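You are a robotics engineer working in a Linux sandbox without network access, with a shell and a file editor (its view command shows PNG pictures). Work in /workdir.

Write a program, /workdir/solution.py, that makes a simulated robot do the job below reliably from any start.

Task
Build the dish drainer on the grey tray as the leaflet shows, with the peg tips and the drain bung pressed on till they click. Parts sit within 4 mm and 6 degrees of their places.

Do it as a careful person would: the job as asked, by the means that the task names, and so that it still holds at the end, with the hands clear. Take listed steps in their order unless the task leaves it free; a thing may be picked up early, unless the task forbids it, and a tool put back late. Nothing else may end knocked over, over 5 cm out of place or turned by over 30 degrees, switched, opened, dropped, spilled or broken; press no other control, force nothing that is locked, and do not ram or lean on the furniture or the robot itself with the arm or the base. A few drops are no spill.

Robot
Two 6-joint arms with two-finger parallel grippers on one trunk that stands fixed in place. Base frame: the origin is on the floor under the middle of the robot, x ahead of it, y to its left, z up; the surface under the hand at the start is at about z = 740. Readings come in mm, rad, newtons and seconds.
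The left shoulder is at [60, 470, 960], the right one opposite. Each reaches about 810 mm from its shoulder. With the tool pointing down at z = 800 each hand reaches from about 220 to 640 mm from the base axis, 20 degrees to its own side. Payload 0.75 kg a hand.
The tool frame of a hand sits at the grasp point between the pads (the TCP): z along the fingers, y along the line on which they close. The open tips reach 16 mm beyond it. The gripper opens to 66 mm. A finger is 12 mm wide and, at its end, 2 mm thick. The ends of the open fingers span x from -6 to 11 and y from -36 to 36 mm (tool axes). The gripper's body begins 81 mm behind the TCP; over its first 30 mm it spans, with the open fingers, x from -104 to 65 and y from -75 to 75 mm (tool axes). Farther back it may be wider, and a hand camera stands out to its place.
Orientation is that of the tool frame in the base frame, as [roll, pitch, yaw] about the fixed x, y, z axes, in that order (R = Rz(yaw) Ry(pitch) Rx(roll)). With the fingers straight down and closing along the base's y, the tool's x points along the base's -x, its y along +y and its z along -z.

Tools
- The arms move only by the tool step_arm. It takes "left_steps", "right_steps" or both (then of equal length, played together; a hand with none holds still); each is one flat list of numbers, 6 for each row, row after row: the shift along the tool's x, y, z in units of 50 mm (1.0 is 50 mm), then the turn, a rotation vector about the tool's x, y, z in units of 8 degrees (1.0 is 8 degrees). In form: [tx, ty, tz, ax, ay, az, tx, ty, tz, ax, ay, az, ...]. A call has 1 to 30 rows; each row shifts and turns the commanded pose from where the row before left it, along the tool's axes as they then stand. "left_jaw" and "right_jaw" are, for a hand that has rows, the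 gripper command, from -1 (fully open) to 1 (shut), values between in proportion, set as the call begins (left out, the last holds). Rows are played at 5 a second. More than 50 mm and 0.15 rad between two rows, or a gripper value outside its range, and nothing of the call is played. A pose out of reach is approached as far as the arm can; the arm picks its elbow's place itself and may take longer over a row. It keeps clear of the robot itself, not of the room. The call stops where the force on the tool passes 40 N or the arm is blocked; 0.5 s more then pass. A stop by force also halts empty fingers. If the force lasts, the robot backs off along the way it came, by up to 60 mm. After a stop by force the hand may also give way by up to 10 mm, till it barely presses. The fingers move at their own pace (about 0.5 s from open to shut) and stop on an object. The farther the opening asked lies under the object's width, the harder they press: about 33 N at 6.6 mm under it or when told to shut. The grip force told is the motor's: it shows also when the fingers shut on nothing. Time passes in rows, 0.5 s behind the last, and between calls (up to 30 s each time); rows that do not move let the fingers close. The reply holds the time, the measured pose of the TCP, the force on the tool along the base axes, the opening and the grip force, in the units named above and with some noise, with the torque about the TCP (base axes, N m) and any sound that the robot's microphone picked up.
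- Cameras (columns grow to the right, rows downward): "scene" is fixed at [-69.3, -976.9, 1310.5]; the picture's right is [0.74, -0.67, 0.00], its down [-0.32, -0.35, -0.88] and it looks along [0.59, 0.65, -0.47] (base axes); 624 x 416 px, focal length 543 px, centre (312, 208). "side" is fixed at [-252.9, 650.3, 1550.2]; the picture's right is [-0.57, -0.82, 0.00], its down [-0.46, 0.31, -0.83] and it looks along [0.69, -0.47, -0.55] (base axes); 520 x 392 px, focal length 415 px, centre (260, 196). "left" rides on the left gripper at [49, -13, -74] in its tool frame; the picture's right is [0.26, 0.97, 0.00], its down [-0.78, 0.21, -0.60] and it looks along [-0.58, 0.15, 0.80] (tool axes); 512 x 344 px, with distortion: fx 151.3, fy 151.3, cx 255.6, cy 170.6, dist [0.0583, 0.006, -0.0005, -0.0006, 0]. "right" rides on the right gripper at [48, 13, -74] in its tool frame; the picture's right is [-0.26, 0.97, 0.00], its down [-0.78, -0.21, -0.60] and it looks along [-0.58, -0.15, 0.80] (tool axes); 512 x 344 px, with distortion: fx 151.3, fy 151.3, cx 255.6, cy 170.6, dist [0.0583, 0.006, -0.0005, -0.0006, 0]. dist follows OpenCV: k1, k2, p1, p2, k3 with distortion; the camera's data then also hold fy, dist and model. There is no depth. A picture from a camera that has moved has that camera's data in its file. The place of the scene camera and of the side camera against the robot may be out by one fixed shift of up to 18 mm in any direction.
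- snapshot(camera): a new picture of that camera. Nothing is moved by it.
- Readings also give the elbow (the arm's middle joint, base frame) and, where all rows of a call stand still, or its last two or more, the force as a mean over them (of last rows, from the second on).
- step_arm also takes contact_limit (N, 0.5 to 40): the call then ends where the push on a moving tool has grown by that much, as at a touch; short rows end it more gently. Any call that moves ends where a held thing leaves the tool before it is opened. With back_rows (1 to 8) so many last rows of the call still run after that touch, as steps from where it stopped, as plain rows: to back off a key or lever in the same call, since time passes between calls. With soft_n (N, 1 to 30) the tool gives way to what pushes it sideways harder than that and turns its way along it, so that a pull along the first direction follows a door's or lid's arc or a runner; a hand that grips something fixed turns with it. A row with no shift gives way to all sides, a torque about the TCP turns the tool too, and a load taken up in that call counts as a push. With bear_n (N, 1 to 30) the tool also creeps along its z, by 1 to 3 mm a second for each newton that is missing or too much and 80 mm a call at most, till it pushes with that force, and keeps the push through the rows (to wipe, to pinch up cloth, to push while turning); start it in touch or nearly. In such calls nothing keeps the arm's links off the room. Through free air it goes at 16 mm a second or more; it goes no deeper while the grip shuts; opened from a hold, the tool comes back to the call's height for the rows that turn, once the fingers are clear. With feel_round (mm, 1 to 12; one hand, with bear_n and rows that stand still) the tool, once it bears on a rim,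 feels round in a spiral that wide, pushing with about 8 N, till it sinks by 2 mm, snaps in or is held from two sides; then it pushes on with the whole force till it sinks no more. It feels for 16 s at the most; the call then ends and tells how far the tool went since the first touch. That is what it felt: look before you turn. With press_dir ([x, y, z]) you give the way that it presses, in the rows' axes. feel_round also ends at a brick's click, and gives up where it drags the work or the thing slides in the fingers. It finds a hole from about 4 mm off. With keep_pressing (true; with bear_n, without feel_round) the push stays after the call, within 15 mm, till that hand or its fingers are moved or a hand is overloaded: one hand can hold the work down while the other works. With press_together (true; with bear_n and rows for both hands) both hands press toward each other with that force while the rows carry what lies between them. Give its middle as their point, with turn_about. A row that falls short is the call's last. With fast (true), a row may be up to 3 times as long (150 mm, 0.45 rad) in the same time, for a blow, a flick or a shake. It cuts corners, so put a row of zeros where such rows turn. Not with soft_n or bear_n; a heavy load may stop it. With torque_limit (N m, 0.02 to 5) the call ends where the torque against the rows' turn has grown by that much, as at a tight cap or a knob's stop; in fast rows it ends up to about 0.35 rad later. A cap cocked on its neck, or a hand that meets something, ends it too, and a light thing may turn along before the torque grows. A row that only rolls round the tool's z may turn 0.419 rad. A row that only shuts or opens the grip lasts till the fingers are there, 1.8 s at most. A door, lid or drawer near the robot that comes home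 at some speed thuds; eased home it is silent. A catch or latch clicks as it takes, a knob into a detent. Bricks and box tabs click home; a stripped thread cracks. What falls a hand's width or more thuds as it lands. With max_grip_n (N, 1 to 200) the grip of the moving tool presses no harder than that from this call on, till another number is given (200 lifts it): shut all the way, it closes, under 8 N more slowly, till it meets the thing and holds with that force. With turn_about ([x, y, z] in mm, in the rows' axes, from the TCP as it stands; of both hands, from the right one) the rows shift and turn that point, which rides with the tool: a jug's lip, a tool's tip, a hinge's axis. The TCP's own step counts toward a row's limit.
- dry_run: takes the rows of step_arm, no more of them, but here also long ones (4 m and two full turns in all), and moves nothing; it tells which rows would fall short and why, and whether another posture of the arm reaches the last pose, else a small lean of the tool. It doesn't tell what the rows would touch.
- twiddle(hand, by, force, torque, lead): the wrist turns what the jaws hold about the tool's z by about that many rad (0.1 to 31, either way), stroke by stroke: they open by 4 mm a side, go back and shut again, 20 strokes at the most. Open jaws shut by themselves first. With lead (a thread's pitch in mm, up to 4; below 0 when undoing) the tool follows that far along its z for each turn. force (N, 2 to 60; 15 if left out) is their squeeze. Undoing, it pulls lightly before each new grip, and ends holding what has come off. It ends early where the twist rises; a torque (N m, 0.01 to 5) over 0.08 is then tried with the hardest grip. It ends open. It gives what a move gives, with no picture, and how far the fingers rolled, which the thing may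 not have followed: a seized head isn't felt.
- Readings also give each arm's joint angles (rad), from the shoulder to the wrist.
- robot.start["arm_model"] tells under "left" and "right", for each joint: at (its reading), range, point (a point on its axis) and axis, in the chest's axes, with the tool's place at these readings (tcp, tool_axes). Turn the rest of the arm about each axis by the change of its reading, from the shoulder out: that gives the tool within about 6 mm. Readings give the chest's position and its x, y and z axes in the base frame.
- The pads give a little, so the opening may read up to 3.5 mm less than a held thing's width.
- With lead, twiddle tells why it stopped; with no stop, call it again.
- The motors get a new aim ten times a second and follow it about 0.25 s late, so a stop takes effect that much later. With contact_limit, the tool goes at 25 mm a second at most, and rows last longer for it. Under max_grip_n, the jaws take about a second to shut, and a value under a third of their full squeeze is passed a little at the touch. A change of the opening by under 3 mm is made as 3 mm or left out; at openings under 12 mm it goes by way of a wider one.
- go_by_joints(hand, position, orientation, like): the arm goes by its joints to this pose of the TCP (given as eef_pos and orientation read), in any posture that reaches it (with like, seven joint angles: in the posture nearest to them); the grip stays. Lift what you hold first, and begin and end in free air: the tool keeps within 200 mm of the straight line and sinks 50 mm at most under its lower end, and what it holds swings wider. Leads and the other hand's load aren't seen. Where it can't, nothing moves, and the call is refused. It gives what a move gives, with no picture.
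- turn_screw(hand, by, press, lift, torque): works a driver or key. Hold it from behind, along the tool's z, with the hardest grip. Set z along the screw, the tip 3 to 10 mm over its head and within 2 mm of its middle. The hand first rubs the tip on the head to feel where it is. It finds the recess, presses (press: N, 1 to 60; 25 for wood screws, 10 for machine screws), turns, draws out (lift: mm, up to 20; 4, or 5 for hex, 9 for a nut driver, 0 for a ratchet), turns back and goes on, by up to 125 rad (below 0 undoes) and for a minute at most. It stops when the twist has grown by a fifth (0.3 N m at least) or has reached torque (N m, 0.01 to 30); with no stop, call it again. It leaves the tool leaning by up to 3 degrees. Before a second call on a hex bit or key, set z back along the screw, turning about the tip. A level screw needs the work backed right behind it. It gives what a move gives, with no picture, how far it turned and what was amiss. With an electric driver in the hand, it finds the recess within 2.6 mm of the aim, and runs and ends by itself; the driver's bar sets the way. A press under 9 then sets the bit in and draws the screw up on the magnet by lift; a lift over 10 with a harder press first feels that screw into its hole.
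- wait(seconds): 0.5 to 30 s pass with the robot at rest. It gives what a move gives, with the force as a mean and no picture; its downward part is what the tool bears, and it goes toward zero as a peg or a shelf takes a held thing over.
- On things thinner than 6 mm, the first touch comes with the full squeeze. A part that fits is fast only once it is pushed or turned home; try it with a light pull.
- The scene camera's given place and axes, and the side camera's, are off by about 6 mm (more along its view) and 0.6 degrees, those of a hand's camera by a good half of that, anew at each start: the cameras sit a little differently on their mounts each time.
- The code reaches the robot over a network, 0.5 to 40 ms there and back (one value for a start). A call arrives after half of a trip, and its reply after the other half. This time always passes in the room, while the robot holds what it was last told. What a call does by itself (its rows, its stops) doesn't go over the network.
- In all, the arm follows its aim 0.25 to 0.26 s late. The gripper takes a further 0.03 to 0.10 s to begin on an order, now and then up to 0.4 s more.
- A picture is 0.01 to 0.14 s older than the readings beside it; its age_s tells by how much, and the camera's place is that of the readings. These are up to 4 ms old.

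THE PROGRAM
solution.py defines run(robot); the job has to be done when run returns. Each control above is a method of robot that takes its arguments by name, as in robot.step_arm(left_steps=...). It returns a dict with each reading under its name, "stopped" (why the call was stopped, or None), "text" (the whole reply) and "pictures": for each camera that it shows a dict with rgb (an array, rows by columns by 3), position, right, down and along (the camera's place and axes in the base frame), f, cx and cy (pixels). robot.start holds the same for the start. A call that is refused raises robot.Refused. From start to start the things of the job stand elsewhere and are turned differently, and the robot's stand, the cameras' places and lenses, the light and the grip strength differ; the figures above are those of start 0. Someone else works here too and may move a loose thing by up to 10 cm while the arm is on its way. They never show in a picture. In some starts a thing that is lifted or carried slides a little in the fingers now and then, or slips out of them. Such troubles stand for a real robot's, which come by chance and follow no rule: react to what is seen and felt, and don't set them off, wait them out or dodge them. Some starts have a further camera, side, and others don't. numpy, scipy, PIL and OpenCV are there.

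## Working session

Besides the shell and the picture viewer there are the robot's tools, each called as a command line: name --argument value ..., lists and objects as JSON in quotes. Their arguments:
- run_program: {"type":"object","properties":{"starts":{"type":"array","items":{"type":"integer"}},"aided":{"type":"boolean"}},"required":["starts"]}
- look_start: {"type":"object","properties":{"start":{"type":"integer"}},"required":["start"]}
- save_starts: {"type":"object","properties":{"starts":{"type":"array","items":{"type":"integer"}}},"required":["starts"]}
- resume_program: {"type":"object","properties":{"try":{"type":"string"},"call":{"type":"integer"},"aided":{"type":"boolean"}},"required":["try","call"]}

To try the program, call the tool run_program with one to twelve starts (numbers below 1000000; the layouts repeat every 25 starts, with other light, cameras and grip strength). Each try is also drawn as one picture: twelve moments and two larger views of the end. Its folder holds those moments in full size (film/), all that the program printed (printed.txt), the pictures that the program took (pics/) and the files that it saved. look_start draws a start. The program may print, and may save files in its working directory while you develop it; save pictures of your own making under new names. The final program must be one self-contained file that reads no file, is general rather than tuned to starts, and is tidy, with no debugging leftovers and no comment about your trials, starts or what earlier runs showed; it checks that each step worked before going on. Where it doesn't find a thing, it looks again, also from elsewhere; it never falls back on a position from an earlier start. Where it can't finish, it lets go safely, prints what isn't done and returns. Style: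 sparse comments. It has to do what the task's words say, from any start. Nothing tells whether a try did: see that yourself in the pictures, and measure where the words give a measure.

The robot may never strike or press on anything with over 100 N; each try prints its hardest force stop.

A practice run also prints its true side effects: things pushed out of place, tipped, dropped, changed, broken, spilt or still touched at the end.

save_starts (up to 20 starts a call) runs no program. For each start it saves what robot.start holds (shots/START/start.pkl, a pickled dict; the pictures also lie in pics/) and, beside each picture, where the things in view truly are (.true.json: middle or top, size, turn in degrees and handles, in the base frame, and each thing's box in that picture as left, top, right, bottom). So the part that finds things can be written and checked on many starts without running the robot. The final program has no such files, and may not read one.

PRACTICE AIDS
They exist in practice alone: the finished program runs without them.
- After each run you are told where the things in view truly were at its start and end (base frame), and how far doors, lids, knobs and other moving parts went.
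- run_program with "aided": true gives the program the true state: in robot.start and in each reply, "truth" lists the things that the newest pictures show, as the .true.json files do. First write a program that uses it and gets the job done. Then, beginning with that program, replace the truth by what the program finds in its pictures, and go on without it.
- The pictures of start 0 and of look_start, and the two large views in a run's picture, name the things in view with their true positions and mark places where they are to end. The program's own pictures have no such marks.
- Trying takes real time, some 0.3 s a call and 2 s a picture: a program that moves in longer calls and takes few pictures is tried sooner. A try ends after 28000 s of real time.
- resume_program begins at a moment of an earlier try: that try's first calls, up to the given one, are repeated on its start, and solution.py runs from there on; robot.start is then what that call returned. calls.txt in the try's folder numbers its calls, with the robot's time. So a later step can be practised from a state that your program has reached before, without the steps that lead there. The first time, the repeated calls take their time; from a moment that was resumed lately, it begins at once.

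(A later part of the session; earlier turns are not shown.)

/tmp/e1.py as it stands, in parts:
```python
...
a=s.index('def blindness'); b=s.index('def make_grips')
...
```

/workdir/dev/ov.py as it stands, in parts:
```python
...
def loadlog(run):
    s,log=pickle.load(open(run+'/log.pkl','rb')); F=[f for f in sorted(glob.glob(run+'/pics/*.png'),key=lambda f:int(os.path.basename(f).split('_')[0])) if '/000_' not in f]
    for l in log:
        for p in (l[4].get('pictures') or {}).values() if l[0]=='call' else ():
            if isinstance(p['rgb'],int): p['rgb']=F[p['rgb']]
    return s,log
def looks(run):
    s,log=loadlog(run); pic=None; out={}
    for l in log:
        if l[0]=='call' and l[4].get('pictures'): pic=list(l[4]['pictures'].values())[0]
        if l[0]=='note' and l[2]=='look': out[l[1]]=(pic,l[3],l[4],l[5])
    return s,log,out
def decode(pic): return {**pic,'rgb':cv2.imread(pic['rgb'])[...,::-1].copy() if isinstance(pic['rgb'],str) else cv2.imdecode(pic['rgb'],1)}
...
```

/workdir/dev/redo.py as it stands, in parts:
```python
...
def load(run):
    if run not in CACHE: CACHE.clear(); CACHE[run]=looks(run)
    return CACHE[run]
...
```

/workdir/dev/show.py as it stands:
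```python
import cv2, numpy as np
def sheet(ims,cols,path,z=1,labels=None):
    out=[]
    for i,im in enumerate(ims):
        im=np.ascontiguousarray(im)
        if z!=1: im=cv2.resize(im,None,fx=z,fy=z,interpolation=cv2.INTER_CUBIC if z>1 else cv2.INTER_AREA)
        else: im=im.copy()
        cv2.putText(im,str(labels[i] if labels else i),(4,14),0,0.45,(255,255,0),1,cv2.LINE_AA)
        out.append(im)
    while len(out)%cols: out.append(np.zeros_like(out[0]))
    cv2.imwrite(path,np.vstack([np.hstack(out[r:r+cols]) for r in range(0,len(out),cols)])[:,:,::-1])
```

```bash
cd /workdir; for f in dev/exp/log.py dev/exp/e3.py dev/n.sh dev/notes.py dev/redo.py dev/ed.py dev/build.py dev/z3.py dev/z8.py dev/h7.py dev/h18.py dev/fake.py; do echo "#### $f"; cat $f; done
```

```text
#### dev/exp/log.py
import pickle, time
cv2.setNumThreads(1)
class Tap:
    """Wraps the robot and records all."""
    def __init__(s,robot): s.r=robot; s.start=robot.start; s.log=[]; s.n=s.pics=0; s.Refused=robot.Refused
    def __getattr__(s,name):
        def f(**k):
            s.n+=1
            try: r=getattr(s.r,name)(**k)
            except s.Refused as e: s.log.append(('refused',s.n,name,k,str(e))); raise
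            c=dict(r); c.pop('truth',None)
            if c.get('pictures'):
                c['pictures']={n:{**p,'rgb':s.pics} for n,p in c['pictures'].items()}; s.pics+=1
            s.log.append(('call',s.n,name,k,c)); return r
        return f
    def note(s,*a): s.log.append(('note',s.n)+a)
    def dump(s): pickle.dump((s.start,s.log),open('log.pkl','wb'))
def state(w):
    return dict(things=[(t.kind,t.T,t.match,t.shown) for t in w.things],lost=[t.lost for t in w.things],cpu=time.process_time(),arms={a.hand:dict(T=a.T,q=a.q,bias=a.bias,camera=a.camera.T,aim=a.aim,width=a.width,held=None if a.held is None else w.things.index(a.held)) for a in w.arms})
def plain(x):
    if isinstance(x,Arm): return x.hand
    if isinstance(x,SimpleNamespace): return {k:plain(v) for k,v in vars(x).items()}
    return x
_look=Mover.look
def look(s,arm,*u):
    v=_look(s,arm,*u); s.robot.note('look',arm.hand,state(s),[s.things.index(t) for t in u]); return v
Mover.look=look
_find=World.find
def find(s,t,m,*a):
    q=_find(s,t,m,*a); s.robot.note('find',t.kind,s.things.index(t),q,t.T,len(m.views)); return q
World.find=find
Builder.trace=lambda s,*a: s.robot.note(*map(plain,a))
#### dev/exp/e3.py
class Stop(Exception): pass
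def run(robot):
    tap=Tap(robot); w=Builder(tap); t0=time.time(); S=[]
    def trace(*a):
        tap.note(*map(plain,a))
        if a[0]=='setback': S.append(a[1])
        if a[0] in('setback','plan') and (len(S)>=7 or tap.n>1150 or time.time()-t0>2900): raise Stop
    w.trace=trace
    try: w.build(); w.finish()
    except Stop: print('stopped early')
    except Exception as e:
        import traceback; tap.note('error',traceback.format_exc()); print('ERR',repr(e))
    tap.note('end',state(w)); tap.dump(); print('done',sum(s.part is not None for s in w.steps),'setbacks',len(S),'calls',tap.n,'cpu',round(time.process_time()),'wall',round(time.time()-t0))
#### dev/n.sh
#!/bin/bash
python /workdir/dev/notes.py "$@" | sed 's/np.float64//g; s/\([0-9]\.[0-9][0-9]\)[0-9]*/\1/g; s/  */ /g' | cut -c1-${W:-130}
#### dev/notes.py
import sys,pickle,numpy as np,re
np.set_printoptions(precision=2,suppress=True,linewidth=200)
def short(x):
    if isinstance(x,np.ndarray) and x.shape==(4,4):
        return f'T{x[:3,3].round(1).tolist()}z{x[:3,2].round(2).tolist()}'.replace(', ',',')
    if isinstance(x,(float,np.floating)): return f'{x:.2f}'
    if isinstance(x,dict): return '{..}'
    if isinstance(x,str) and 'left_eef_pos' in x:
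        return ' | '.join(l for l in x.split('\n') if not re.match(r'(left_|right_|chest|time|right joints|left joints|stopped)',l))
    return str(x).replace(', ',',')
if __name__=='__main__':
    s,log=pickle.load(open(sys.argv[1]+'/log.pkl','rb')); a=int(sys.argv[2]) if len(sys.argv)>2 else 0; b=int(sys.argv[3]) if len(sys.argv)>3 else 9999; keep=sys.argv[4:]
    for l in log:
        if l[0]=='note' and l[2]!='look' and a<=l[1]<=b and (not keep or l[2] in keep): print(l[1],*[short(x) for x in (l[2:-1] if l[2]=='down' else l[2:])])
#### dev/redo.py
"""world_at(run,n): the map as logged at the last look before call n (poses only); views_at: frozen views."""
from ov import *
CACHE={}
def load(run):
    if run not in CACHE: CACHE.clear(); CACHE[run]=looks(run)
    return CACHE[run]
def world_at(run,n):
    s,log,L=load(run)
    class R:
        start=s
        def snapshot(self,camera): return s
    w=Builder(R()); st=L[max(k for k in L if k<=n)][2]
    for a in w.arms:
        d=st['arms'][a.hand]; a.errors=np.r_[d['bias'],np.zeros(6)]
        a.read([l[4] for l in log if l[0]=='call' and l[1]<=n and 'left_width' in l[4]][-1]); a.camera.local=inv(d['T'])@d['camera']
    for (k,T,m,sh),lost in list(zip(st['things'],st['lost']))[4:]:
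        if k in('bench','mat'): t=w.mat=Thing(w,'mat',None,T,[0]*6)
        else: t=Thing(w,k,w.mat,inv(w.mat.T)@T,[1,1,1,.01,.01,.01]); t.lost=lost
    if not w.parts('holder'): Thing(w,'holder',w.mat,pose(),[0]*6)
    w.holder,w.tray=w.parts('holder')[0],w.parts('tray')[0]
    for a in w.arms:
        d=st['arms'][a.hand]
        if d['held'] is not None: t=a.held=w.things[d['held']]; t.attach(a,inv(d['T'])@t.T,[1,1,1,.01,.01,.01])
    w.missing=set(); w.log=log
    return w
def views_at(run,ns,w,freeze=False):
    L=load(run)[2]; out=[]
    for n in ns:
        pic,hand,st,_=L[n]; v=View(decode(pic),Fixture(w.mat,st['arms'][hand]['camera'])); v.size=np.array([512,344]); i=0 if hand=='left' else 2
        v.fingers=[SimpleNamespace(kind=k,T=T,margin=1.5,shape=SHAPES[k]) for k,T,_,_ in st['things'][i:i+2]]; out.append(w.freeze(v) if freeze else v)
    return out
def crop(w,v,t,r=40,size=200,dots=True):
    u=np.clip(v.project(carry(inv(v.camera.T),middle(t))).astype(int),r,v.size-r-1)
    return cv2.resize(overlay(w,v,3,[t] if dots else [w.mat],(u[0]-r,u[1]-r,u[0]+r,u[1]+r)),(size,size),interpolation=cv2.INTER_AREA)
#### dev/ed.py
def sub(f,a,b):
    import glob
    p=f if '/' in f else glob.glob('/workdir/dev/src/'+f+'*.py')[0]; s=open(p).read(); assert s.count(a)==1,(f,s.count(a),a); open(p,'w').write(s.replace(a,b))
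#### dev/build.py
import glob,sys
parts=[open(f).read().strip('\n') for f in sorted(glob.glob('/workdir/dev/src/*.py'))]
extra=[open(f).read().strip('\n') for f in sys.argv[1:]]
open('/workdir/solution.py','w').write('\n\n\n'.join(parts+extra)+'\n')
#### dev/z3.py
# z3.py RUN:n ... : zoom on a held small thing, fixed crop
import sys; sys.path.insert(0,'/workdir/dev')
from ov import *
ims=[];lab=[]
for a in sys.argv[1:]:
    r,n=a.split(':'); s,log,L=looks(glob.glob('runs/'+r.replace('_','_start'))[0]); n=max(k for k in L if k<=int(n)); pic,hand,st,_=L[n]
    A=st['arms'][hand]; v=View(decode(pic),SimpleNamespace(T=A['camera']))
    c=v.project(carry(inv(v.camera.T)@A['T'],np.array([0,0,16.]))).astype(int)
    for d in (1,0):
        im=draw(pic,hand,st,6,(c[0]-29,c[1]-32,c[0]+29,c[1]+28),d)
        ims.append(im if d else (255*(im/255.)**float(os.environ.get('G',.6))).astype(np.uint8)); lab.append(f'{r[-2:]}:{n}')
sheet(ims,4,'dev/v/a.png',labels=lab)
#### dev/z8.py
# z8.py RUN:n ... : first hover look of the hoop fit that ended at call n; overview + both feet
import sys; sys.path.insert(0,'/workdir/dev')
from ov import *
rows=[]
for a in sys.argv[1:]:
    r,n=a.split(':'); n=int(n); s,log,L=looks(glob.glob('runs/'+r.replace('_','_start'))[0])
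    p=max(l[1] for l in log if l[0]=='note' and l[2]=='plan' and l[1]<n); k=min(l[1] for l in log if l[0]=='note' and l[2]=='near' and l[1]>p)
    n=max(j for j in L if j<=k); pic,hand,st,_=L[n]
    t=st['things'][st['arms'][hand]['held']]; v=View(decode(pic),SimpleNamespace(T=st['arms'][hand]['camera']))
    im=[cv2.resize(draw(pic,hand,st,1,(0,0,512,260),0),None,fx=1,fy=1)]
    cv2.putText(im[0],f'{a} @{n}',(4,14),0,.5,(255,255,0),1)
    for f in sorted([(-48,0,6),(48,0,6)],key=lambda f:norm(carry(inv(v.camera.T)@t[1],np.array(f,float)))):
        c=np.clip(v.project(carry(inv(v.camera.T)@t[1],np.array(f,float))),26,(486,318)).astype(int)
        for d in (1,0): im.append(draw(pic,hand,st,5,(c[0]-26,c[1]-26,c[0]+26,c[1]+26),d))
    rows.append(np.hstack(im))
cv2.imwrite('dev/v/a.png',np.vstack(rows)[...,::-1])
#### dev/h7.py
import sys; sys.path.insert(0,'/workdir/dev')
from lib import *
from collections import defaultdict
S=defaultdict(list)
for run in sys.argv[1:]:
    if not os.path.exists(run+'/log.pkl'): continue
    s,log=pickle.load(open(run+'/log.pkl','rb')); cur=None; st=None
    for l in log:
        if l[0]!='note': continue
        if l[2]=='look': st=l[4]; hand=l[3]
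        if l[2]=='plan': cur=l[3] if 'passing' not in l[4] and 'stop' not in l[4] else None; near=[]; g=l[4]['grip']; arm=l[4]['arm']
        if l[2]=='near' and cur:
            a=st['arms'][arm]; 
            if a['held'] is None: continue
            T=st['things'][a['held']][1]; d=unit((T[:3,3]-a['camera'][:3,3])[:2]); near.append((np.array(l[3])@d, np.array(l[3])@[-d[1],d[0]]))
        if l[2] in('released','setback') and cur:
            S[cur].append(len(near)*(1 if l[2]=='released' else -1))
            if len(near)>1 and l[2]=='released' and cur!='peg': print(run[-11:],l[1],cur,len(near),np.round(near[-1],1),np.round(l[4],1))
            cur=None
for k,v in S.items(): print(k,v)
#### dev/h18.py
# hoop fits: estimated miss of both feet (hoop frame, near foot first) at each stop
import sys; sys.path.insert(0,'/workdir/dev')
from lib import *
for run in sys.argv[1:]:
    s,log=pickle.load(open(run+'/log.pkl','rb')); cur=None; LK={h:Links(s,h) for h in('left','right')}
    for l in log:
        if l[0]=='call' and 'left_width' in l[4]: rep=l[4]
        if l[0]!='note': continue
        if l[2]=='look': st=l[4]
        if l[2]=='plan': cur=l[3]=='hoop' and 'passing' not in l[4]; arm=l[4]['arm']; tries=[]
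        if l[2]=='near' and cur: tries.append([])
        if l[2]=='down' and cur and tries:
            A=st['arms'][arm]; T=LK[arm].tool(LK[arm].angles(rep,arm)+A['bias'])@inv(A['T'])@st['things'][A['held']][1]
            cam=(inv(T)@A['camera'])[:3,3]; f=np.sign(cam[0]); T=T@pose(turn=EZ*np.pi*(f<0)); cam=cam*[f,f,1]
            holes=np.vstack([carry(t[1],np.array([(x,0,22.) for x in range(-85,86,34)])) for t in st['things'] if t[0]=='hoop rail'])
            feet=carry(T,np.array([(48,0,0.),(-48,0,0)])); e=np.array([(p-holes[np.argmin(norm(holes[:,:2]-p[:2]))])@T[:3,:3] for p in feet])
            tries[-1].append((l[4][2],e,T[2,:2]/DEG))
        if l[2] in('released','setback') and cur:
            if tries and tries[-1]:
                t=tries[-1]; k=[x for x in t if x[0]<16]
                fm=lambda x:f"z{x[0]:5.1f} x{x[1][:,0].mean():5.1f} near{x[1][0,1]:5.1f} far{x[1][1,1]:5.1f} dz{x[1][0,2]-x[1][1,2]:5.1f}"
                print(run[-2:],l[1],arm[0],cam.round(0),len(tries),l[2][:3],'first',fm(t[0]),*(['| in',fm(k[0]),'|',fm(k[-1])] if k else []))
            cur=None
#### dev/fake.py
"""Logic test: perfect arms, no vision. python dev/fake.py starts..."""
import sys; sys.path.insert(0,'/workdir/dev')
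from lib import *
import json
SAG*=0; FRICTION*=0; LOAD_FRICTION*=0; GIVE*=0.1
NAME={'drainer tray':'tray','cutlery cup':'cup','lift out strainer':'strainer','peg tip':'tip'}
class Refused(Exception): pass
class Fake:
    Refused=Refused
    def __init__(s,st):
        s.start=pickle.load(open(f'/workdir/shots/{st}/start.pkl','rb')); s.L={h:Links(s.start,h) for h in('left','right')}
        s.q={h:s.L[h].angles(s.start,h) for h in s.L}; s.w={h:66. for h in s.L}; s.expect={}; s.n=0; s.rows=0
    def snapshot(s,camera): return s.start
    def reply(s):
        r=dict(stopped=None,text=''); s.n+=1
        for h in s.L:
            T=s.L[h].tool(s.q[h]); r[h+'_eef_pos']=T[:3,3]; r[h+'_orientation']=Rotation.from_matrix(T[:3,:3]).as_euler('xyz')
            r[h+'_joint angles']=np.insert(s.q[h]*s.L[h].signs,2,0); r[h+'_width']=s.w[h]; r[h+'_ft_force']=[0,0,0]
        return r
    def go_by_joints(s,hand,position,orientation,like):
        s.q[hand]=np.array(like)[JOINTS]*s.L[hand].signs; return s.reply()
    def step_arm(s,**k):
        for h in s.L:
            if h+'_steps' in k:
                T=s.L[h].tool(s.q[h]); rows=np.reshape(k[h+'_steps'],(-1,6)); s.rows+=len(rows)
                assert len(rows)<=30 and norm(rows[:,:3]).max()<=1 and norm(rows[:,3:]).max()*8*DEG<=.15
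                for r in rows: T=T@pose(r[:3]*50,r[3:]*8*DEG)
                s.q[h]=s.L[h].solve(T)
                if h+'_jaw' in k: o=(1-k[h+'_jaw'])*33; s.w[h]=o if o>1 else s.expect[h]
        return s.reply()
def truth(st):
    T={}
    for f in glob.glob(f'/workdir/shots/{st}/pics/*.true.json'):
        d=json.load(open(f)); d=d if isinstance(d,list) else d.get('things',d)
        for t in d: T[(t['name'],tuple(np.round(t['centre'])))]=t
    return list(T.values())
FOUND=pickle.load(open('/workdir/dev/found.pkl','rb')) if os.path.exists('/workdir/dev/found.pkl') else {}
class B(Builder):
    def survey(w):
        T=truth(w.st); H=[t for t in T if t['name']=='plate hoop']
        w.mat=Thing(w,'mat',None,pose((*np.mean([t['centre'] for t in H],0)[:2],750),EZ*(H[0]['yaw']+90)*DEG),[1]*6); w.holder=Thing(w,'holder',w.mat,pose(),[1]*6)
        for kind,slots in (('hoop',HOOP_SLOTS),('peg',PEG_SLOTS)):
            for S in slots: Thing(w,kind,w.holder,S,[1]*6)
        add=lambda k,X: Thing(w,k,w.mat,inv(w.mat.T)@X,[1]*6)
        if w.st%25 in FOUND:
            for k,X in FOUND[w.st%25]: add(k,X)
        else:
            for t in T:
                k=NAME.get(t['name'],t['name'])
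                if k in LOOSE or k=='tray':
                    add(k,w.top_outward(k,pose(t['centre'],EZ*t['yaw']*DEG)@pose(turn=EX*t['tilt']*DEG)@pose(-SHAPES[k].middle)))
            for p in ((-230,100,0),(-200,20,0))[:3-len(w.parts('tip'))]: Thing(w,'tip',w.mat,pose(p),[1]*6)
            Thing(w,'bung',w.mat,pose((-235,-640,0)),[1]*6)
        w.tray=w.parts('tray')[0]
    def look(w,arm,*u):
        for t in w.things: t.match,t.shown=.8,50
    def freeze(w,v): pass
    def locate(w,t): t.lost=False; return True
    def close_on(w,arm,thing,grip,rel): w.robot.expect[arm.hand]=grip.width; super().close_on(arm,thing,grip,rel)
    def trace(w,*a):
        if a[0]=='push': w.clicks+=1
        if a[0]=='plan':
            p=a[2]; g=p.grip; w.out.append(('' if a[1]!='hoop' or hasattr(p,'passing') else f'<{blindness(p.arm,a[1],g):.1f}|{carry(g.T,EZ*g.depth)[0]:.0f}>')+a[1][0]+('r' if 'rail' in a[1] else '')+':'+f"{p.arm.hand[0].upper()}{'>' if hasattr(p,'passing') else '_' if hasattr(p,'stop') else ''}{p.cost:.0f}")
        if a[0]=='setback':
            w.out.append('['+a[1]+']')
            if sum(o[0]=='[' for o in w.out)>3: raise KeyError
if __name__=='__main__':
    for st in map(int,sys.argv[1:]):
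        r=Fake(st); w=B(r); w.st=st; w.out=[]; t0=time.time()
        try: w.build(); w.finish()
        except KeyError: pass
        print(st,*w.out,'pending',len(w.review()),'calls',r.n,'rows',r.rows,f'{time.time()-t0:.0f}s',flush=True)
```

```bash
cd /workdir; cat dev/ov.py; cat dev/lib.py; cat dev/ov2.py; cat dev/rp.py | head -60
```

```text
import sys; sys.path.insert(0,'/workdir/dev')
from lib import *
def loadlog(run):
    s,log=pickle.load(open(run+'/log.pkl','rb')); F=[f for f in sorted(glob.glob(run+'/pics/*.png'),key=lambda f:int(os.path.basename(f).split('_')[0])) if '/000_' not in f]
    for l in log:
        for p in (l[4].get('pictures') or {}).values() if l[0]=='call' else ():
            if isinstance(p['rgb'],int): p['rgb']=F[p['rgb']]
    return s,log
def looks(run):
    s,log=loadlog(run); pic=None; out={}
    for l in log:
        if l[0]=='call' and l[4].get('pictures'): pic=list(l[4]['pictures'].values())[0]
        if l[0]=='note' and l[2]=='look': out[l[1]]=(pic,l[3],l[4],l[5])
    return s,log,out
def decode(pic): return {**pic,'rgb':cv2.imread(pic['rgb'])[...,::-1].copy() if isinstance(pic['rgb'],str) else cv2.imdecode(pic['rgb'],1)}
def draw(pic,hand,st,z=2,crop=(80,0,440,220),dots=True):
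    c=Chart(); v=View(decode(pic),SimpleNamespace(T=st['arms'][hand]['camera']))
    for k,T,m,sh in st['things']:
        t=Thing(c,k,None,T,[1]*6); t.margin=1.5 if 'finger' in k else -.3
    im=cv2.resize(v.rgb,None,fx=z,fy=z,interpolation=cv2.INTER_CUBIC)
    if dots:
      for t,m in c.visible(v,c.things).items():
        _,u,n,w,_=v.trace(m,inv(v.camera.T)@t.T)
        for p in u[w>0]: cv2.circle(im,tuple(int(k) for k in np.rint(((p+.5)*z-.5)*8)),4+z,(255,0,255),-1,cv2.LINE_AA,3)
    return im[crop[1]*z:crop[3]*z,crop[0]*z:crop[2]*z]
if __name__=='__main__':
    s,log,L=looks(sys.argv[1]); ns=[max(k for k in L if k<=int(a.rstrip('r'))) for a in sys.argv[2:]]
    sheet([draw(*L[n][:3],dots=not a.endswith('r')) for n,a in zip(ns,sys.argv[2:])],2 if len(ns)<7 else 3,'dev/v/a.png',labels=ns)
import glob,os,sys,pickle,time
os.environ.setdefault('OMP_NUM_THREADS','1'); os.environ.setdefault('OPENBLAS_NUM_THREADS','1')
sys.path.insert(0,'/workdir/dev')
for _f in sorted(glob.glob('/workdir/dev/src/*.py')): exec(compile(open(_f).read(),_f,'exec'))
from show import sheet
np.set_printoptions(precision=2,suppress=True,linewidth=170)
def overlay(chart,view,z=2,things=None,crop=None):
    im=cv2.resize(view.rgb,None,fx=z,fy=z,interpolation=cv2.INTER_CUBIC)
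    for t,m in chart.visible(view,things or chart.things).items():
        _,u,n,w,_=view.trace(m,inv(view.camera.T)@t.T)
        for p in u[w>0]: cv2.circle(im,tuple(int(k) for k in np.rint(((p+.5)*z-.5)*8)),5+z,(255,0,255),-1,cv2.LINE_AA,3)
    return im if crop is None else im[crop[1]*z:crop[3]*z,crop[0]*z:crop[2]*z]
import sys; sys.path.insert(0,'/workdir/dev')
from ov import *
ims=[];lab=[]
for a in sys.argv[1:]:
    r,n=a.split(':'); s,log,L=looks(glob.glob('runs/'+r.replace('_','_start'))[0]); d=not n.endswith('r'); n=max(k for k in L if k<=int(n.rstrip('r')))
    ims.append(draw(*L[n][:3],z=2,crop=(0,0,512,230) if os.environ.get("F") else (70,0,440,210),dots=d)); lab.append(a)
sheet(ims,2,'dev/v/a.png',labels=lab)
"""Replay(run,limit): serves the logged replies in order."""
from ov import *
class End(BaseException): pass
class Refused(Exception): pass
class Replay:
    Refused=Refused
    def __init__(s,run,limit=1e9):
        s.start,log=loadlog(run); s.calls=[l for l in log if l[0] in('call','refused')]; s.n=0; s.limit=limit; s.run=run
    def __getattr__(s,name):
        def f(**k):
            if s.n>=min(s.limit,len(s.calls)) or s.calls[s.n][2]!=name: raise End(s.n)
            l=s.calls[s.n]; s.n+=1
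            if l[0]=='refused': raise Refused(l[4])
            r=dict(l[4])
            if r.get('pictures'): r['pictures']={n:decode(p) for n,p in r['pictures'].items()}
            return r
        return f
if __name__=='__main__':
    import cProfile,pstats,resource
    r=Replay(sys.argv[1],int(sys.argv[2])); w=Builder(r); pr=cProfile.Profile(); pr.enable()
    w.trace=lambda *a: a[0] in('surveyed','released') and print(a[0],r.n,round(time.process_time()),resource.getrusage(0).ru_maxrss//1000,'MB')
    try: w.build()
    except End as e: print('end',e)
    pr.disable(); print(resource.getrusage(0).ru_maxrss//1000,'MB',time.process_time())
    import io; b=io.StringIO(); pstats.Stats(pr,stream=b).sort_stats('cumtime').print_stats(42); print('\n'.join(l.replace('/workdir/dev/src/','')[:110] for l in b.getvalue().split('\n')[6:] if l))
```

```bash
cd /workdir; for r in 103 106 108 110 112 118 121 123; do echo "== $r"; W=110 dev/n.sh runs/014_start$r 0 2000 setback error; done; python dev/h7.py runs/014* | tail -9
```

```text
== 103
218 setback the hoop gave way in the fingers
808 setback the tip did not click
== 106
376 setback the hoop did not go in
500 setback the hoop did not go in
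1009 setback the bung did not click
1060 setback the bung did not click
== 108
350 setback the hoop did not go in
382 setback the grip missed the hoop
404 setback the grip missed the hoop
423 setback the grip missed the hoop
431 setback the hoop slipped out
843 setback the holder is not where it was
983 setback the holder is not where it was
== 110
73 setback the bung is not where it was
146 setback the peg rail is not where it was
593 setback the hoop did not go in
679 setback the hoop did not go in
804 setback the hoop did not go in
1143 setback no bung can be brought there
1155 setback no bung can be brought there
== 112
70 setback the hoop rail slipped out
91 setback the hoop rail slipped out
368 setback the holder is not where it was
== 118
712 setback the tip did not go in
732 setback the tip did not go in
750 setback the tip did not go in
768 setback the tip did not go in
787 setback the tip did not go in
805 setback the tip did not go in
823 setback the tip did not go in
== 121
133 setback the peg rail is not where it was
503 setback the hoop did not go in
583 setback the hoop did not go in
949 setback the tip did not go in
1114 setback the tip did not go in
1210 setback the tip did not go in
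== 123
317 setback the hoop did not go in
383 setback the hoop did not go in
783 setback the holder is not where it was
14_start123 905 tip 2 [0. 0.] [-0.1 -0.  -0. ]
hoop rail [5, 1, 1, 1, 1, 1, 0, 0, 1, 1, 0, 0, 1, 1, 1, 1, 1, 1, 1]
peg rail [1, 1, 2, 1, 5, 1, 0, 1, 1]
hoop [-1, 8, 1, 1, 1, 1, 5, 2, 4, -8, 1, -8, 1, 6, 4, 1, 1, -8, 3, 4, 1, 1, 1, 1, 1, 1, -8, -8, -8, 1, 1, 1, 1, 1, 1, 1, 1, 2, 5, 1, 1, 1, 5, 1, 1, 1, 1, 1, -8, -8, 6, 1, -8, -8, 1, 2, 1, 1, 1]
peg [1, 1, 1, 1, 1, 1, 1, 1, 1, 1, 1, 1, 1, 1, 1, 1, 1, 1, 1, 1, 1, 1, 1, 1]
tip [2, 1, -1, 1, 1, 2, 1, 2, 1, 3, 1, 1, 1, 1, 1, -8, 2, -8, 2, -8, -8, 1, 2, 1]
bung [1, -1, -1, 1, 1, 1]
cup [1, 1, 1, 1]
strainer [1, 1, 1, 1]
```

```bash
cd /workdir; W=150 dev/n.sh runs/014_start123 740 800 plan setback find released; W=150 dev/n.sh runs/014_start108 800 1000 plan setback find;  W=150 dev/n.sh runs/014_start112 340 380 plan setback find; F=1 python dev/ov2.py 014_123:783 014_108:843 014_108:983 014_112:368
```

```text
764 released peg [-0.23 -0.19 -0.02] 0.98 74.72 False
764 plan peg {..}
783 setback the holder is not where it was
792 find holder 5 1.13 T[596.2,146.4,749.1]z[0.01,0.01,1.0] 3
792 plan peg {..}
824 plan peg {..}
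843 setback the holder is not where it was
852 find holder 5 1.14 T[549.0,153.1,749.9]z[0.01,-0.0,1.0] 3
852 plan peg {..}
867 plan peg {..}
889 plan tip {..}
934 plan tip {..}
966 plan tip {..}
983 setback the holder is not where it was
350 plan hoop {..}
368 setback the holder is not where it was
377 find holder 5 1.09 T[499.2,45.9,751.1]z[0.0,0.0,1.0] 3
377 plan hoop {..}
```

View /workdir/dev/v/a.png

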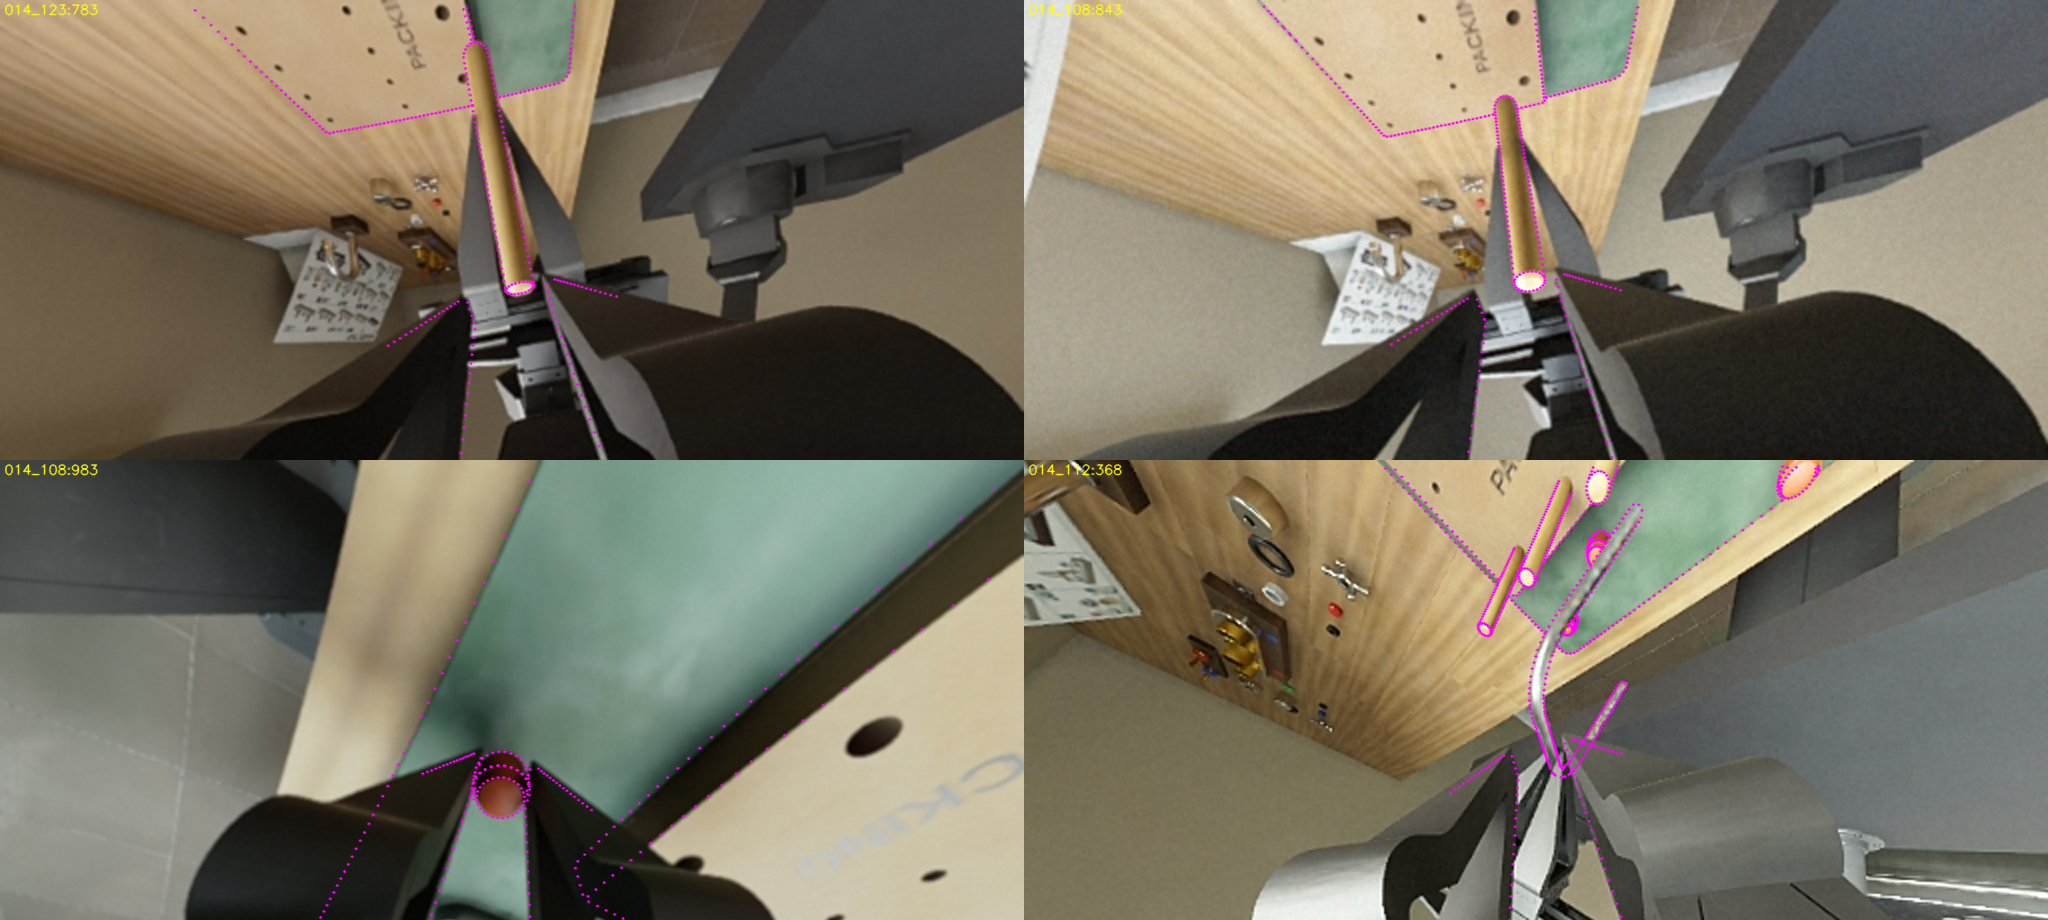

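```bash
cd /workdir; cat > dev/t20.py <<'E'
import sys; sys.path.insert(0,'/workdir/dev')
from ov import *
for r,n in ((123,783),(108,843),(108,983),(112,368)):
    s,log,L=looks(f'runs/014_start{r}'); k=max(j for j in L if j<=n); st=L[k][2]
    print(r,k,[(t[0],round(t[2],2),round(t[3])) for t in st['things'] if t[3]>0 and t[0] in('holder','peg','hoop','mat')])
E
python dev/t20.py; W=150 dev/n.sh runs/014_start110 0 160 plan setback find | tail -22;  W=150 dev/n.sh runs/014_start110 1080 1200 plan setback find released; python dev/ov2.py 014_110:73 014_110:73r 014_110:1139 014_110:1139r
```

```text
123 783 [('mat', np.float64(0.26), 69), ('peg', np.float64(0.64), 70)]
108 843 [('mat', np.float64(0.42), 73), ('peg', np.float64(0.73), 59)]
108 983 [('mat', np.float64(0.77), 18), ('holder', np.float64(0.34), 65), ('hoop', np.float64(0.46), 39), ('hoop', np.float64(0.45), 33), ('hoop', np.float64(0.49), 40), ('hoop', np.float64(0.55), 28), ('hoop', np.float64(0.65), 13), ('hoop', np.float64(0.42), 9)]
112 368 [('mat', np.float64(0.84), 71), ('hoop', np.float64(0.6), 115)]
52 find tip 23 0.87 T[295.6,19.5,741.5]z[-0.0,0.02,1.0] 2
52 find bung 24 0.72 T[691.9,-295.0,760.0]z[-0.58,0.33,-0.74] 16
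57 find bung 24 0.68 T[679.2,-269.2,750.1]z[0.84,-0.24,0.49] 2
57 plan hoop rail {..}
73 setback the bung is not where it was
83 find bung 24 0.71 T[584.4,-301.2,761.3]z[-1.0,-0.02,0.03] 3
87 find bung 24 0.35 T[580.8,-272.4,761.3]z[0.95,-0.15,0.28] 2
87 find bung 24 0.37 T[574.2,-251.4,761.1]z[0.97,0.03,0.26] 5
91 find bung 24 0.32 T[581.2,-227.9,763.8]z[0.97,-0.16,-0.21] 2
91 find bung 24 0.50 T[573.5,-194.0,761.3]z[0.97,0.03,0.22] 7
95 find bung 24 0.42 T[588.7,-170.6,764.2]z[-0.96,-0.14,-0.23] 2
130 find bung 24 0.49 T[252.3,13.2,751.3]z[1.0,0.03,0.0] 25
134 find bung 24 0.53 T[304.2,-21.0,767.8]z[0.64,-0.32,-0.7] 2
134 find bung 24 0.57 T[309.2,-587.4,751.7]z[0.27,-0.96,-0.03] 27
138 find bung 24 0.44 T[352.3,-583.1,764.2]z[1.0,-0.03,-0.08] 2
138 find bung 24 0.38 T[309.1,-62.7,738.6]z[-0.0,0.01,1.0] 29
142 find bung 24 0.57 T[311.1,-64.6,754.9]z[0.02,-0.86,-0.51] 2
142 plan hoop rail {..}
146 setback the peg rail is not where it was
154 find peg rail 18 0.68 T[483.8,-582.6,746.6]z[0.01,0.01,1.0] 3
158 find peg rail 18 0.90 T[483.7,-582.7,746.4]z[0.01,0.0,1.0] 2
158 plan hoop rail {..}
1108 released tip [-0.07 -0.05 0.02] 0.94 52.62 True
1108 plan tip {..}
1143 released tip [0.01 0.04 0.03] 0.89 52.78 True
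1143 setback no bung can be brought there
1151 find bung 24 0.68 T[363.9,-117.3,752.7]z[0.46,-0.23,0.86] 3
1155 find bung 24 0.74 T[356.8,-161.5,758.5]z[0.97,0.05,0.24] 2
1155 setback no bung can be brought there
```

View /workdir/dev/v/a.png

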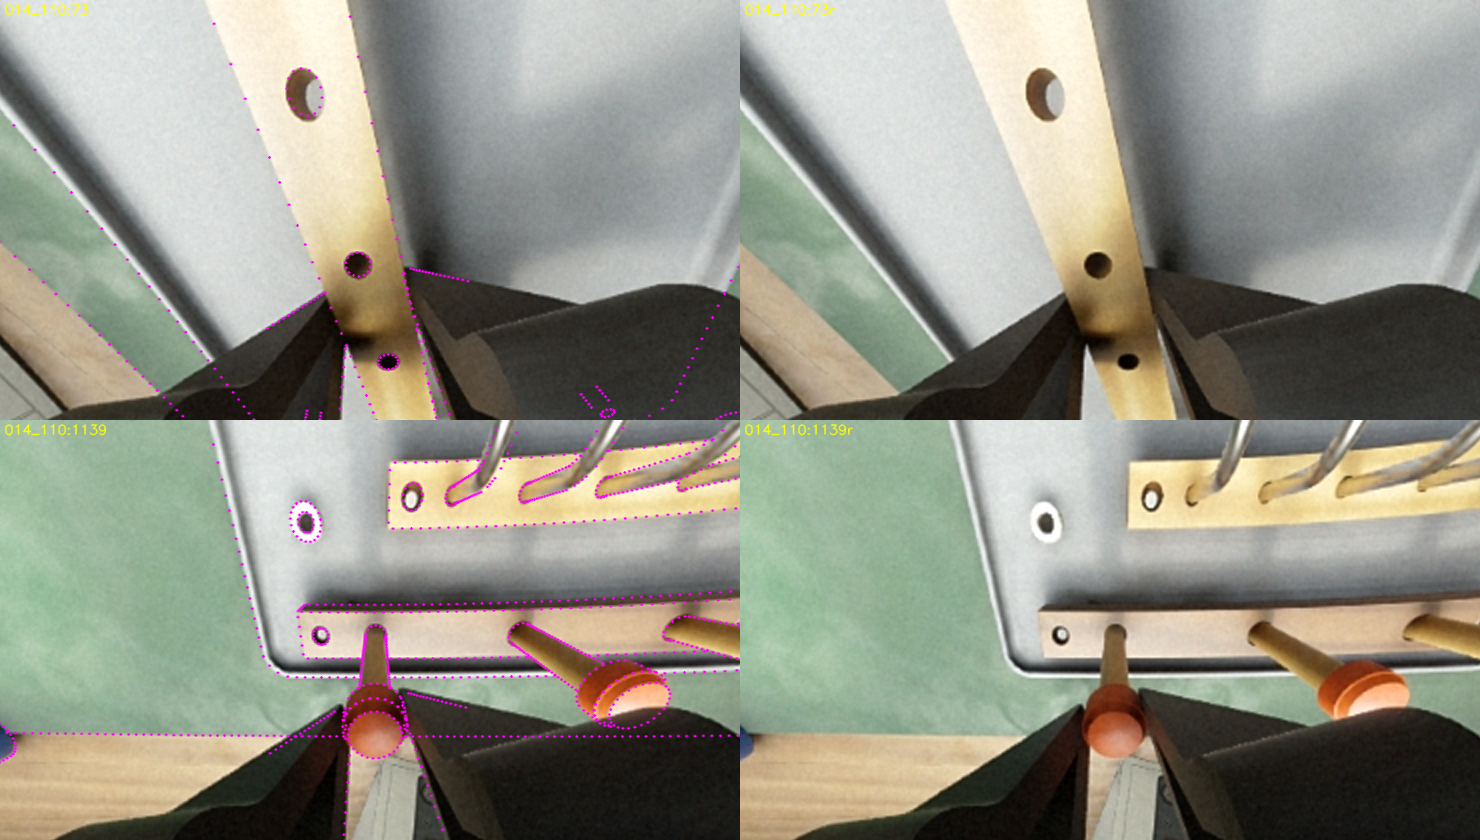

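```bash
cd /workdir; cat dev/s3.py; python - <<'E'
import json,glob,numpy as np
for st in range(25):
    T={}
    for f in glob.glob(f'/workdir/shots/{st}/pics/*.true.json'):
        d=json.load(open(f)); d=d if isinstance(d,list) else d.get('things',d)
        for t in d: T[(t['name'],tuple(np.round(t['centre'])))]=t
    print(st,[(t['name'][-4:],t['centre'],t.get('tilt')) for t in T.values() if 'bung' in t['name']],[(t['centre'][:2],t['yaw']) for t in T.values() if 'tray' in t['name']])
E
grep -n -i bung runs/014_start110/*.txt | head; ls runs/014_start110 runs/014_start110/film
```

```text
"""Survey offline + phantom scores."""
from rp import *
def survey(run):
    r=Replay(run,60); w=Builder(r); out=[]; M=[]
    def confirm(t,v): t.lost=False; return True
    w.confirm=confirm; w.locate=lambda t:False
    _f=w.find
    def find(t,m,*a):
        q=_f(t,m,*a); M.append(m); out.append(f"{t.kind[:5]}:{q:.2f}({t.T[0,3]:.0f},{t.T[1,3]:.0f},{t.T[2,3]-w.mat.T[2,3]:.0f})"+f"@{np.degrees(np.arccos(t.T[2,2].clip(-1,1))):.0f}"*int(t.T[2,2]<.995)); return q
    w.find=find; t0=time.time()
    try:
        w.survey(); out.append('\n      phantoms'); m=M[-1]
        for k in LOOSE: t=w.unseen(k); find(t,m); w.things.remove(t)
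    except End as e: out.append(f'end {e}')
    print(run[5:].replace('start',''),*out,f'| {time.time()-t0:.0f}s',flush=True); return w
if __name__=='__main__':
    for run in sys.argv[1:]: survey('runs/'+run)
0 [] [([470.0, -260.0], -90.0)]
1 [] [([476.0, -207.0], -10.0)]
2 [] [([462.0, -255.0], -92.0)]
3 [] [([470.0, -260.0], -90.0)]
4 [] [([464.0, -211.0], -90.0)]
5 [] [([470.0, -260.0], -90.0)]
6 [] [([432.0, -70.0], -172.0)]
7 [] [([470.0, -260.0], -90.0)]
8 [] [([470.0, -160.0], -90.0)]
9 [] [([463.0, -211.0], -89.0)]
10 [] [([477.0, -266.0], -90.0)]
11 [] [([530.0, -156.0], 179.0)]
12 [] [([417.0, -267.0], -90.0)]
13 [] [([440.0, -194.0], 1.0)]
14 [] [([454.0, -264.0], -89.0)]
15 [] [([454.0, -310.0], -90.0)]
16 [] [([437.0, -270.0], -87.0)]
17 [] [([474.0, -258.0], -91.0)]
18 [] [([437.0, -250.0], 89.0)]
19 [] [([465.0, -61.0], 3.0)]
20 [] [([477.0, -207.0], -173.0)]
21 [] [([474.0, -158.0], -91.0)]
22 [] [([468.0, -230.0], -176.0)]
23 [] [([513.0, -181.0], 90.0)]
24 [] [([463.0, -260.0], -90.0)]
runs/014_start110:
calls.txt
film
film.png
log.pkl
pics
printed.txt
solution.py

runs/014_start110/film:
00_0s.png
01_31s.png
02_107s.png
03_168s.png
04_252s.png
05_372s.png
06_518s.png
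07_724s.png
08_992s.png
09_1160s.png
10_1357s.png
11_1536s.png
```

```bash
cd /workdir; cat dev/cap.py 2>/dev/null | head; python - <<'E'
import sys; sys.path.insert(0,'/workdir/dev')
from ov import *
for run in sorted(glob.glob('runs/01[234]_start*')):
    if not os.path.exists(run+'/log.pkl'): continue
    try: s,log=pickle.load(open(run+'/log.pkl','rb'))
    except Exception as e: continue
    first=next((l[1] for l in log if l[0]=='note' and l[2]=='surveyed'),0)
    f=[l for l in log if l[0]=='note' and l[2]=='find' and l[3]=='bung' and l[1]<=first]
    st=int(run.split('start')[1])
    if f: print(run[5:],st%25,[(round(l[5],2),l[6][:3,3].round().astype(int).tolist(),round(np.degrees(np.arccos(l[6][2,2].clip(-1,1))))) for l in f][-2:])
E
python - <<'E'
import sys; sys.path.insert(0,'/workdir/dev')
from ov import *
s,log=loadlog('runs/014_start110'); P=[(l[1],list(l[4]['pictures'].values())[0]) for l in log if l[0]=='call' and l[4].get('pictures')]
sheet([decode(p)['rgb'] for n,p in P[3:19]],4,'dev/v/a.png',labels=[n for n,p in P[3:19]])
E
```

```text
012_start51 1 [(np.float64(0.71), [318, -505, 765], 167), (np.float64(0.96), [316, -505, 754], 0)]
012_start54 4 [(np.float64(1.17), [277, -511, 755], 90), (np.float64(1.07), [277, -511, 755], 90)]
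012_start60 10 [(np.float64(0.77), [308, -599, 747], 17), (np.float64(0.74), [307, -599, 747], 14)]
012_start62 12 [(np.float64(0.77), [342, -651, 765], 117), (np.float64(0.99), [346, -656, 753], 3)]
012_start67 17 [(np.float64(0.68), [299, -647, 763], 156), (np.float64(0.72), [302, -651, 746], 17)]
012_start68 18 [(np.float64(1.05), [536, -667, 754], 5), (np.float64(1.07), [535, -666, 753], 0)]
012_start71 21 [(np.float64(0.86), [509, -528, 755], 4), (np.float64(0.99), [509, -528, 753], 3)]
012_start73 23 [(np.float64(0.72), [332, -554, 752], 60), (np.float64(0.93), [335, -565, 747], 26)]
013_start76 1 [(np.float64(0.92), [317, -506, 751], 0), (np.float64(0.94), [318, -506, 751], 3)]
013_start79 4 [(np.float64(1.14), [277, -510, 755], 91), (np.float64(0.95), [277, -510, 755], 91)]
013_start85 10 [(np.float64(0.84), [309, -599, 747], 18), (np.float64(0.85), [311, -598, 748], 36)]
013_start87 12 [(np.float64(0.78), [343, -648, 766], 118), (np.float64(1.13), [348, -652, 754], 3)]
013_start92 17 [(np.float64(0.77), [290, -649, 759], 107), (np.float64(0.85), [300, -651, 751], 26)]
013_start93 18 [(np.float64(0.98), [537, -667, 753], 0), (np.float64(1.01), [537, -667, 755], 7)]
013_start96 21 [(np.float64(1.12), [509, -528, 753], 2), (np.float64(1.1), [509, -528, 753], 2)]
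013_start98 23 [(np.float64(0.76), [327, -558, 754], 90), (np.float64(0.85), [332, -564, 746], 16)]
014_start103 3 [(np.float64(0.98), [272, -684, 758], 119), (np.float64(0.73), [271, -684, 760], 120)]
014_start106 6 [(np.float64(0.66), [352, -520, 767], 107), (np.float64(1.01), [361, -523, 754], 2)]
014_start108 8 [(np.float64(0.9), [280, -437, 758], 121), (np.float64(1.01), [280, -436, 758], 121)]
014_start110 10 [(np.float64(0.72), [692, -295, 760], 138), (np.float64(0.68), [679, -269, 750], 60)]
014_start112 12 [(np.float64(0.79), [341, -649, 766], 118), (np.float64(1.0), [345, -654, 755], 3)]
014_start118 18 [(np.float64(1.06), [536, -667, 755], 4), (np.float64(1.09), [534, -666, 755], 2)]
014_start121 21 [(np.float64(1.19), [510, -527, 753], 2), (np.float64(1.06), [510, -527, 753], 3)]
014_start123 23 [(np.float64(0.67), [331, -564, 750], 8), (np.float64(0.85), [332, -566, 746], 18)]
```

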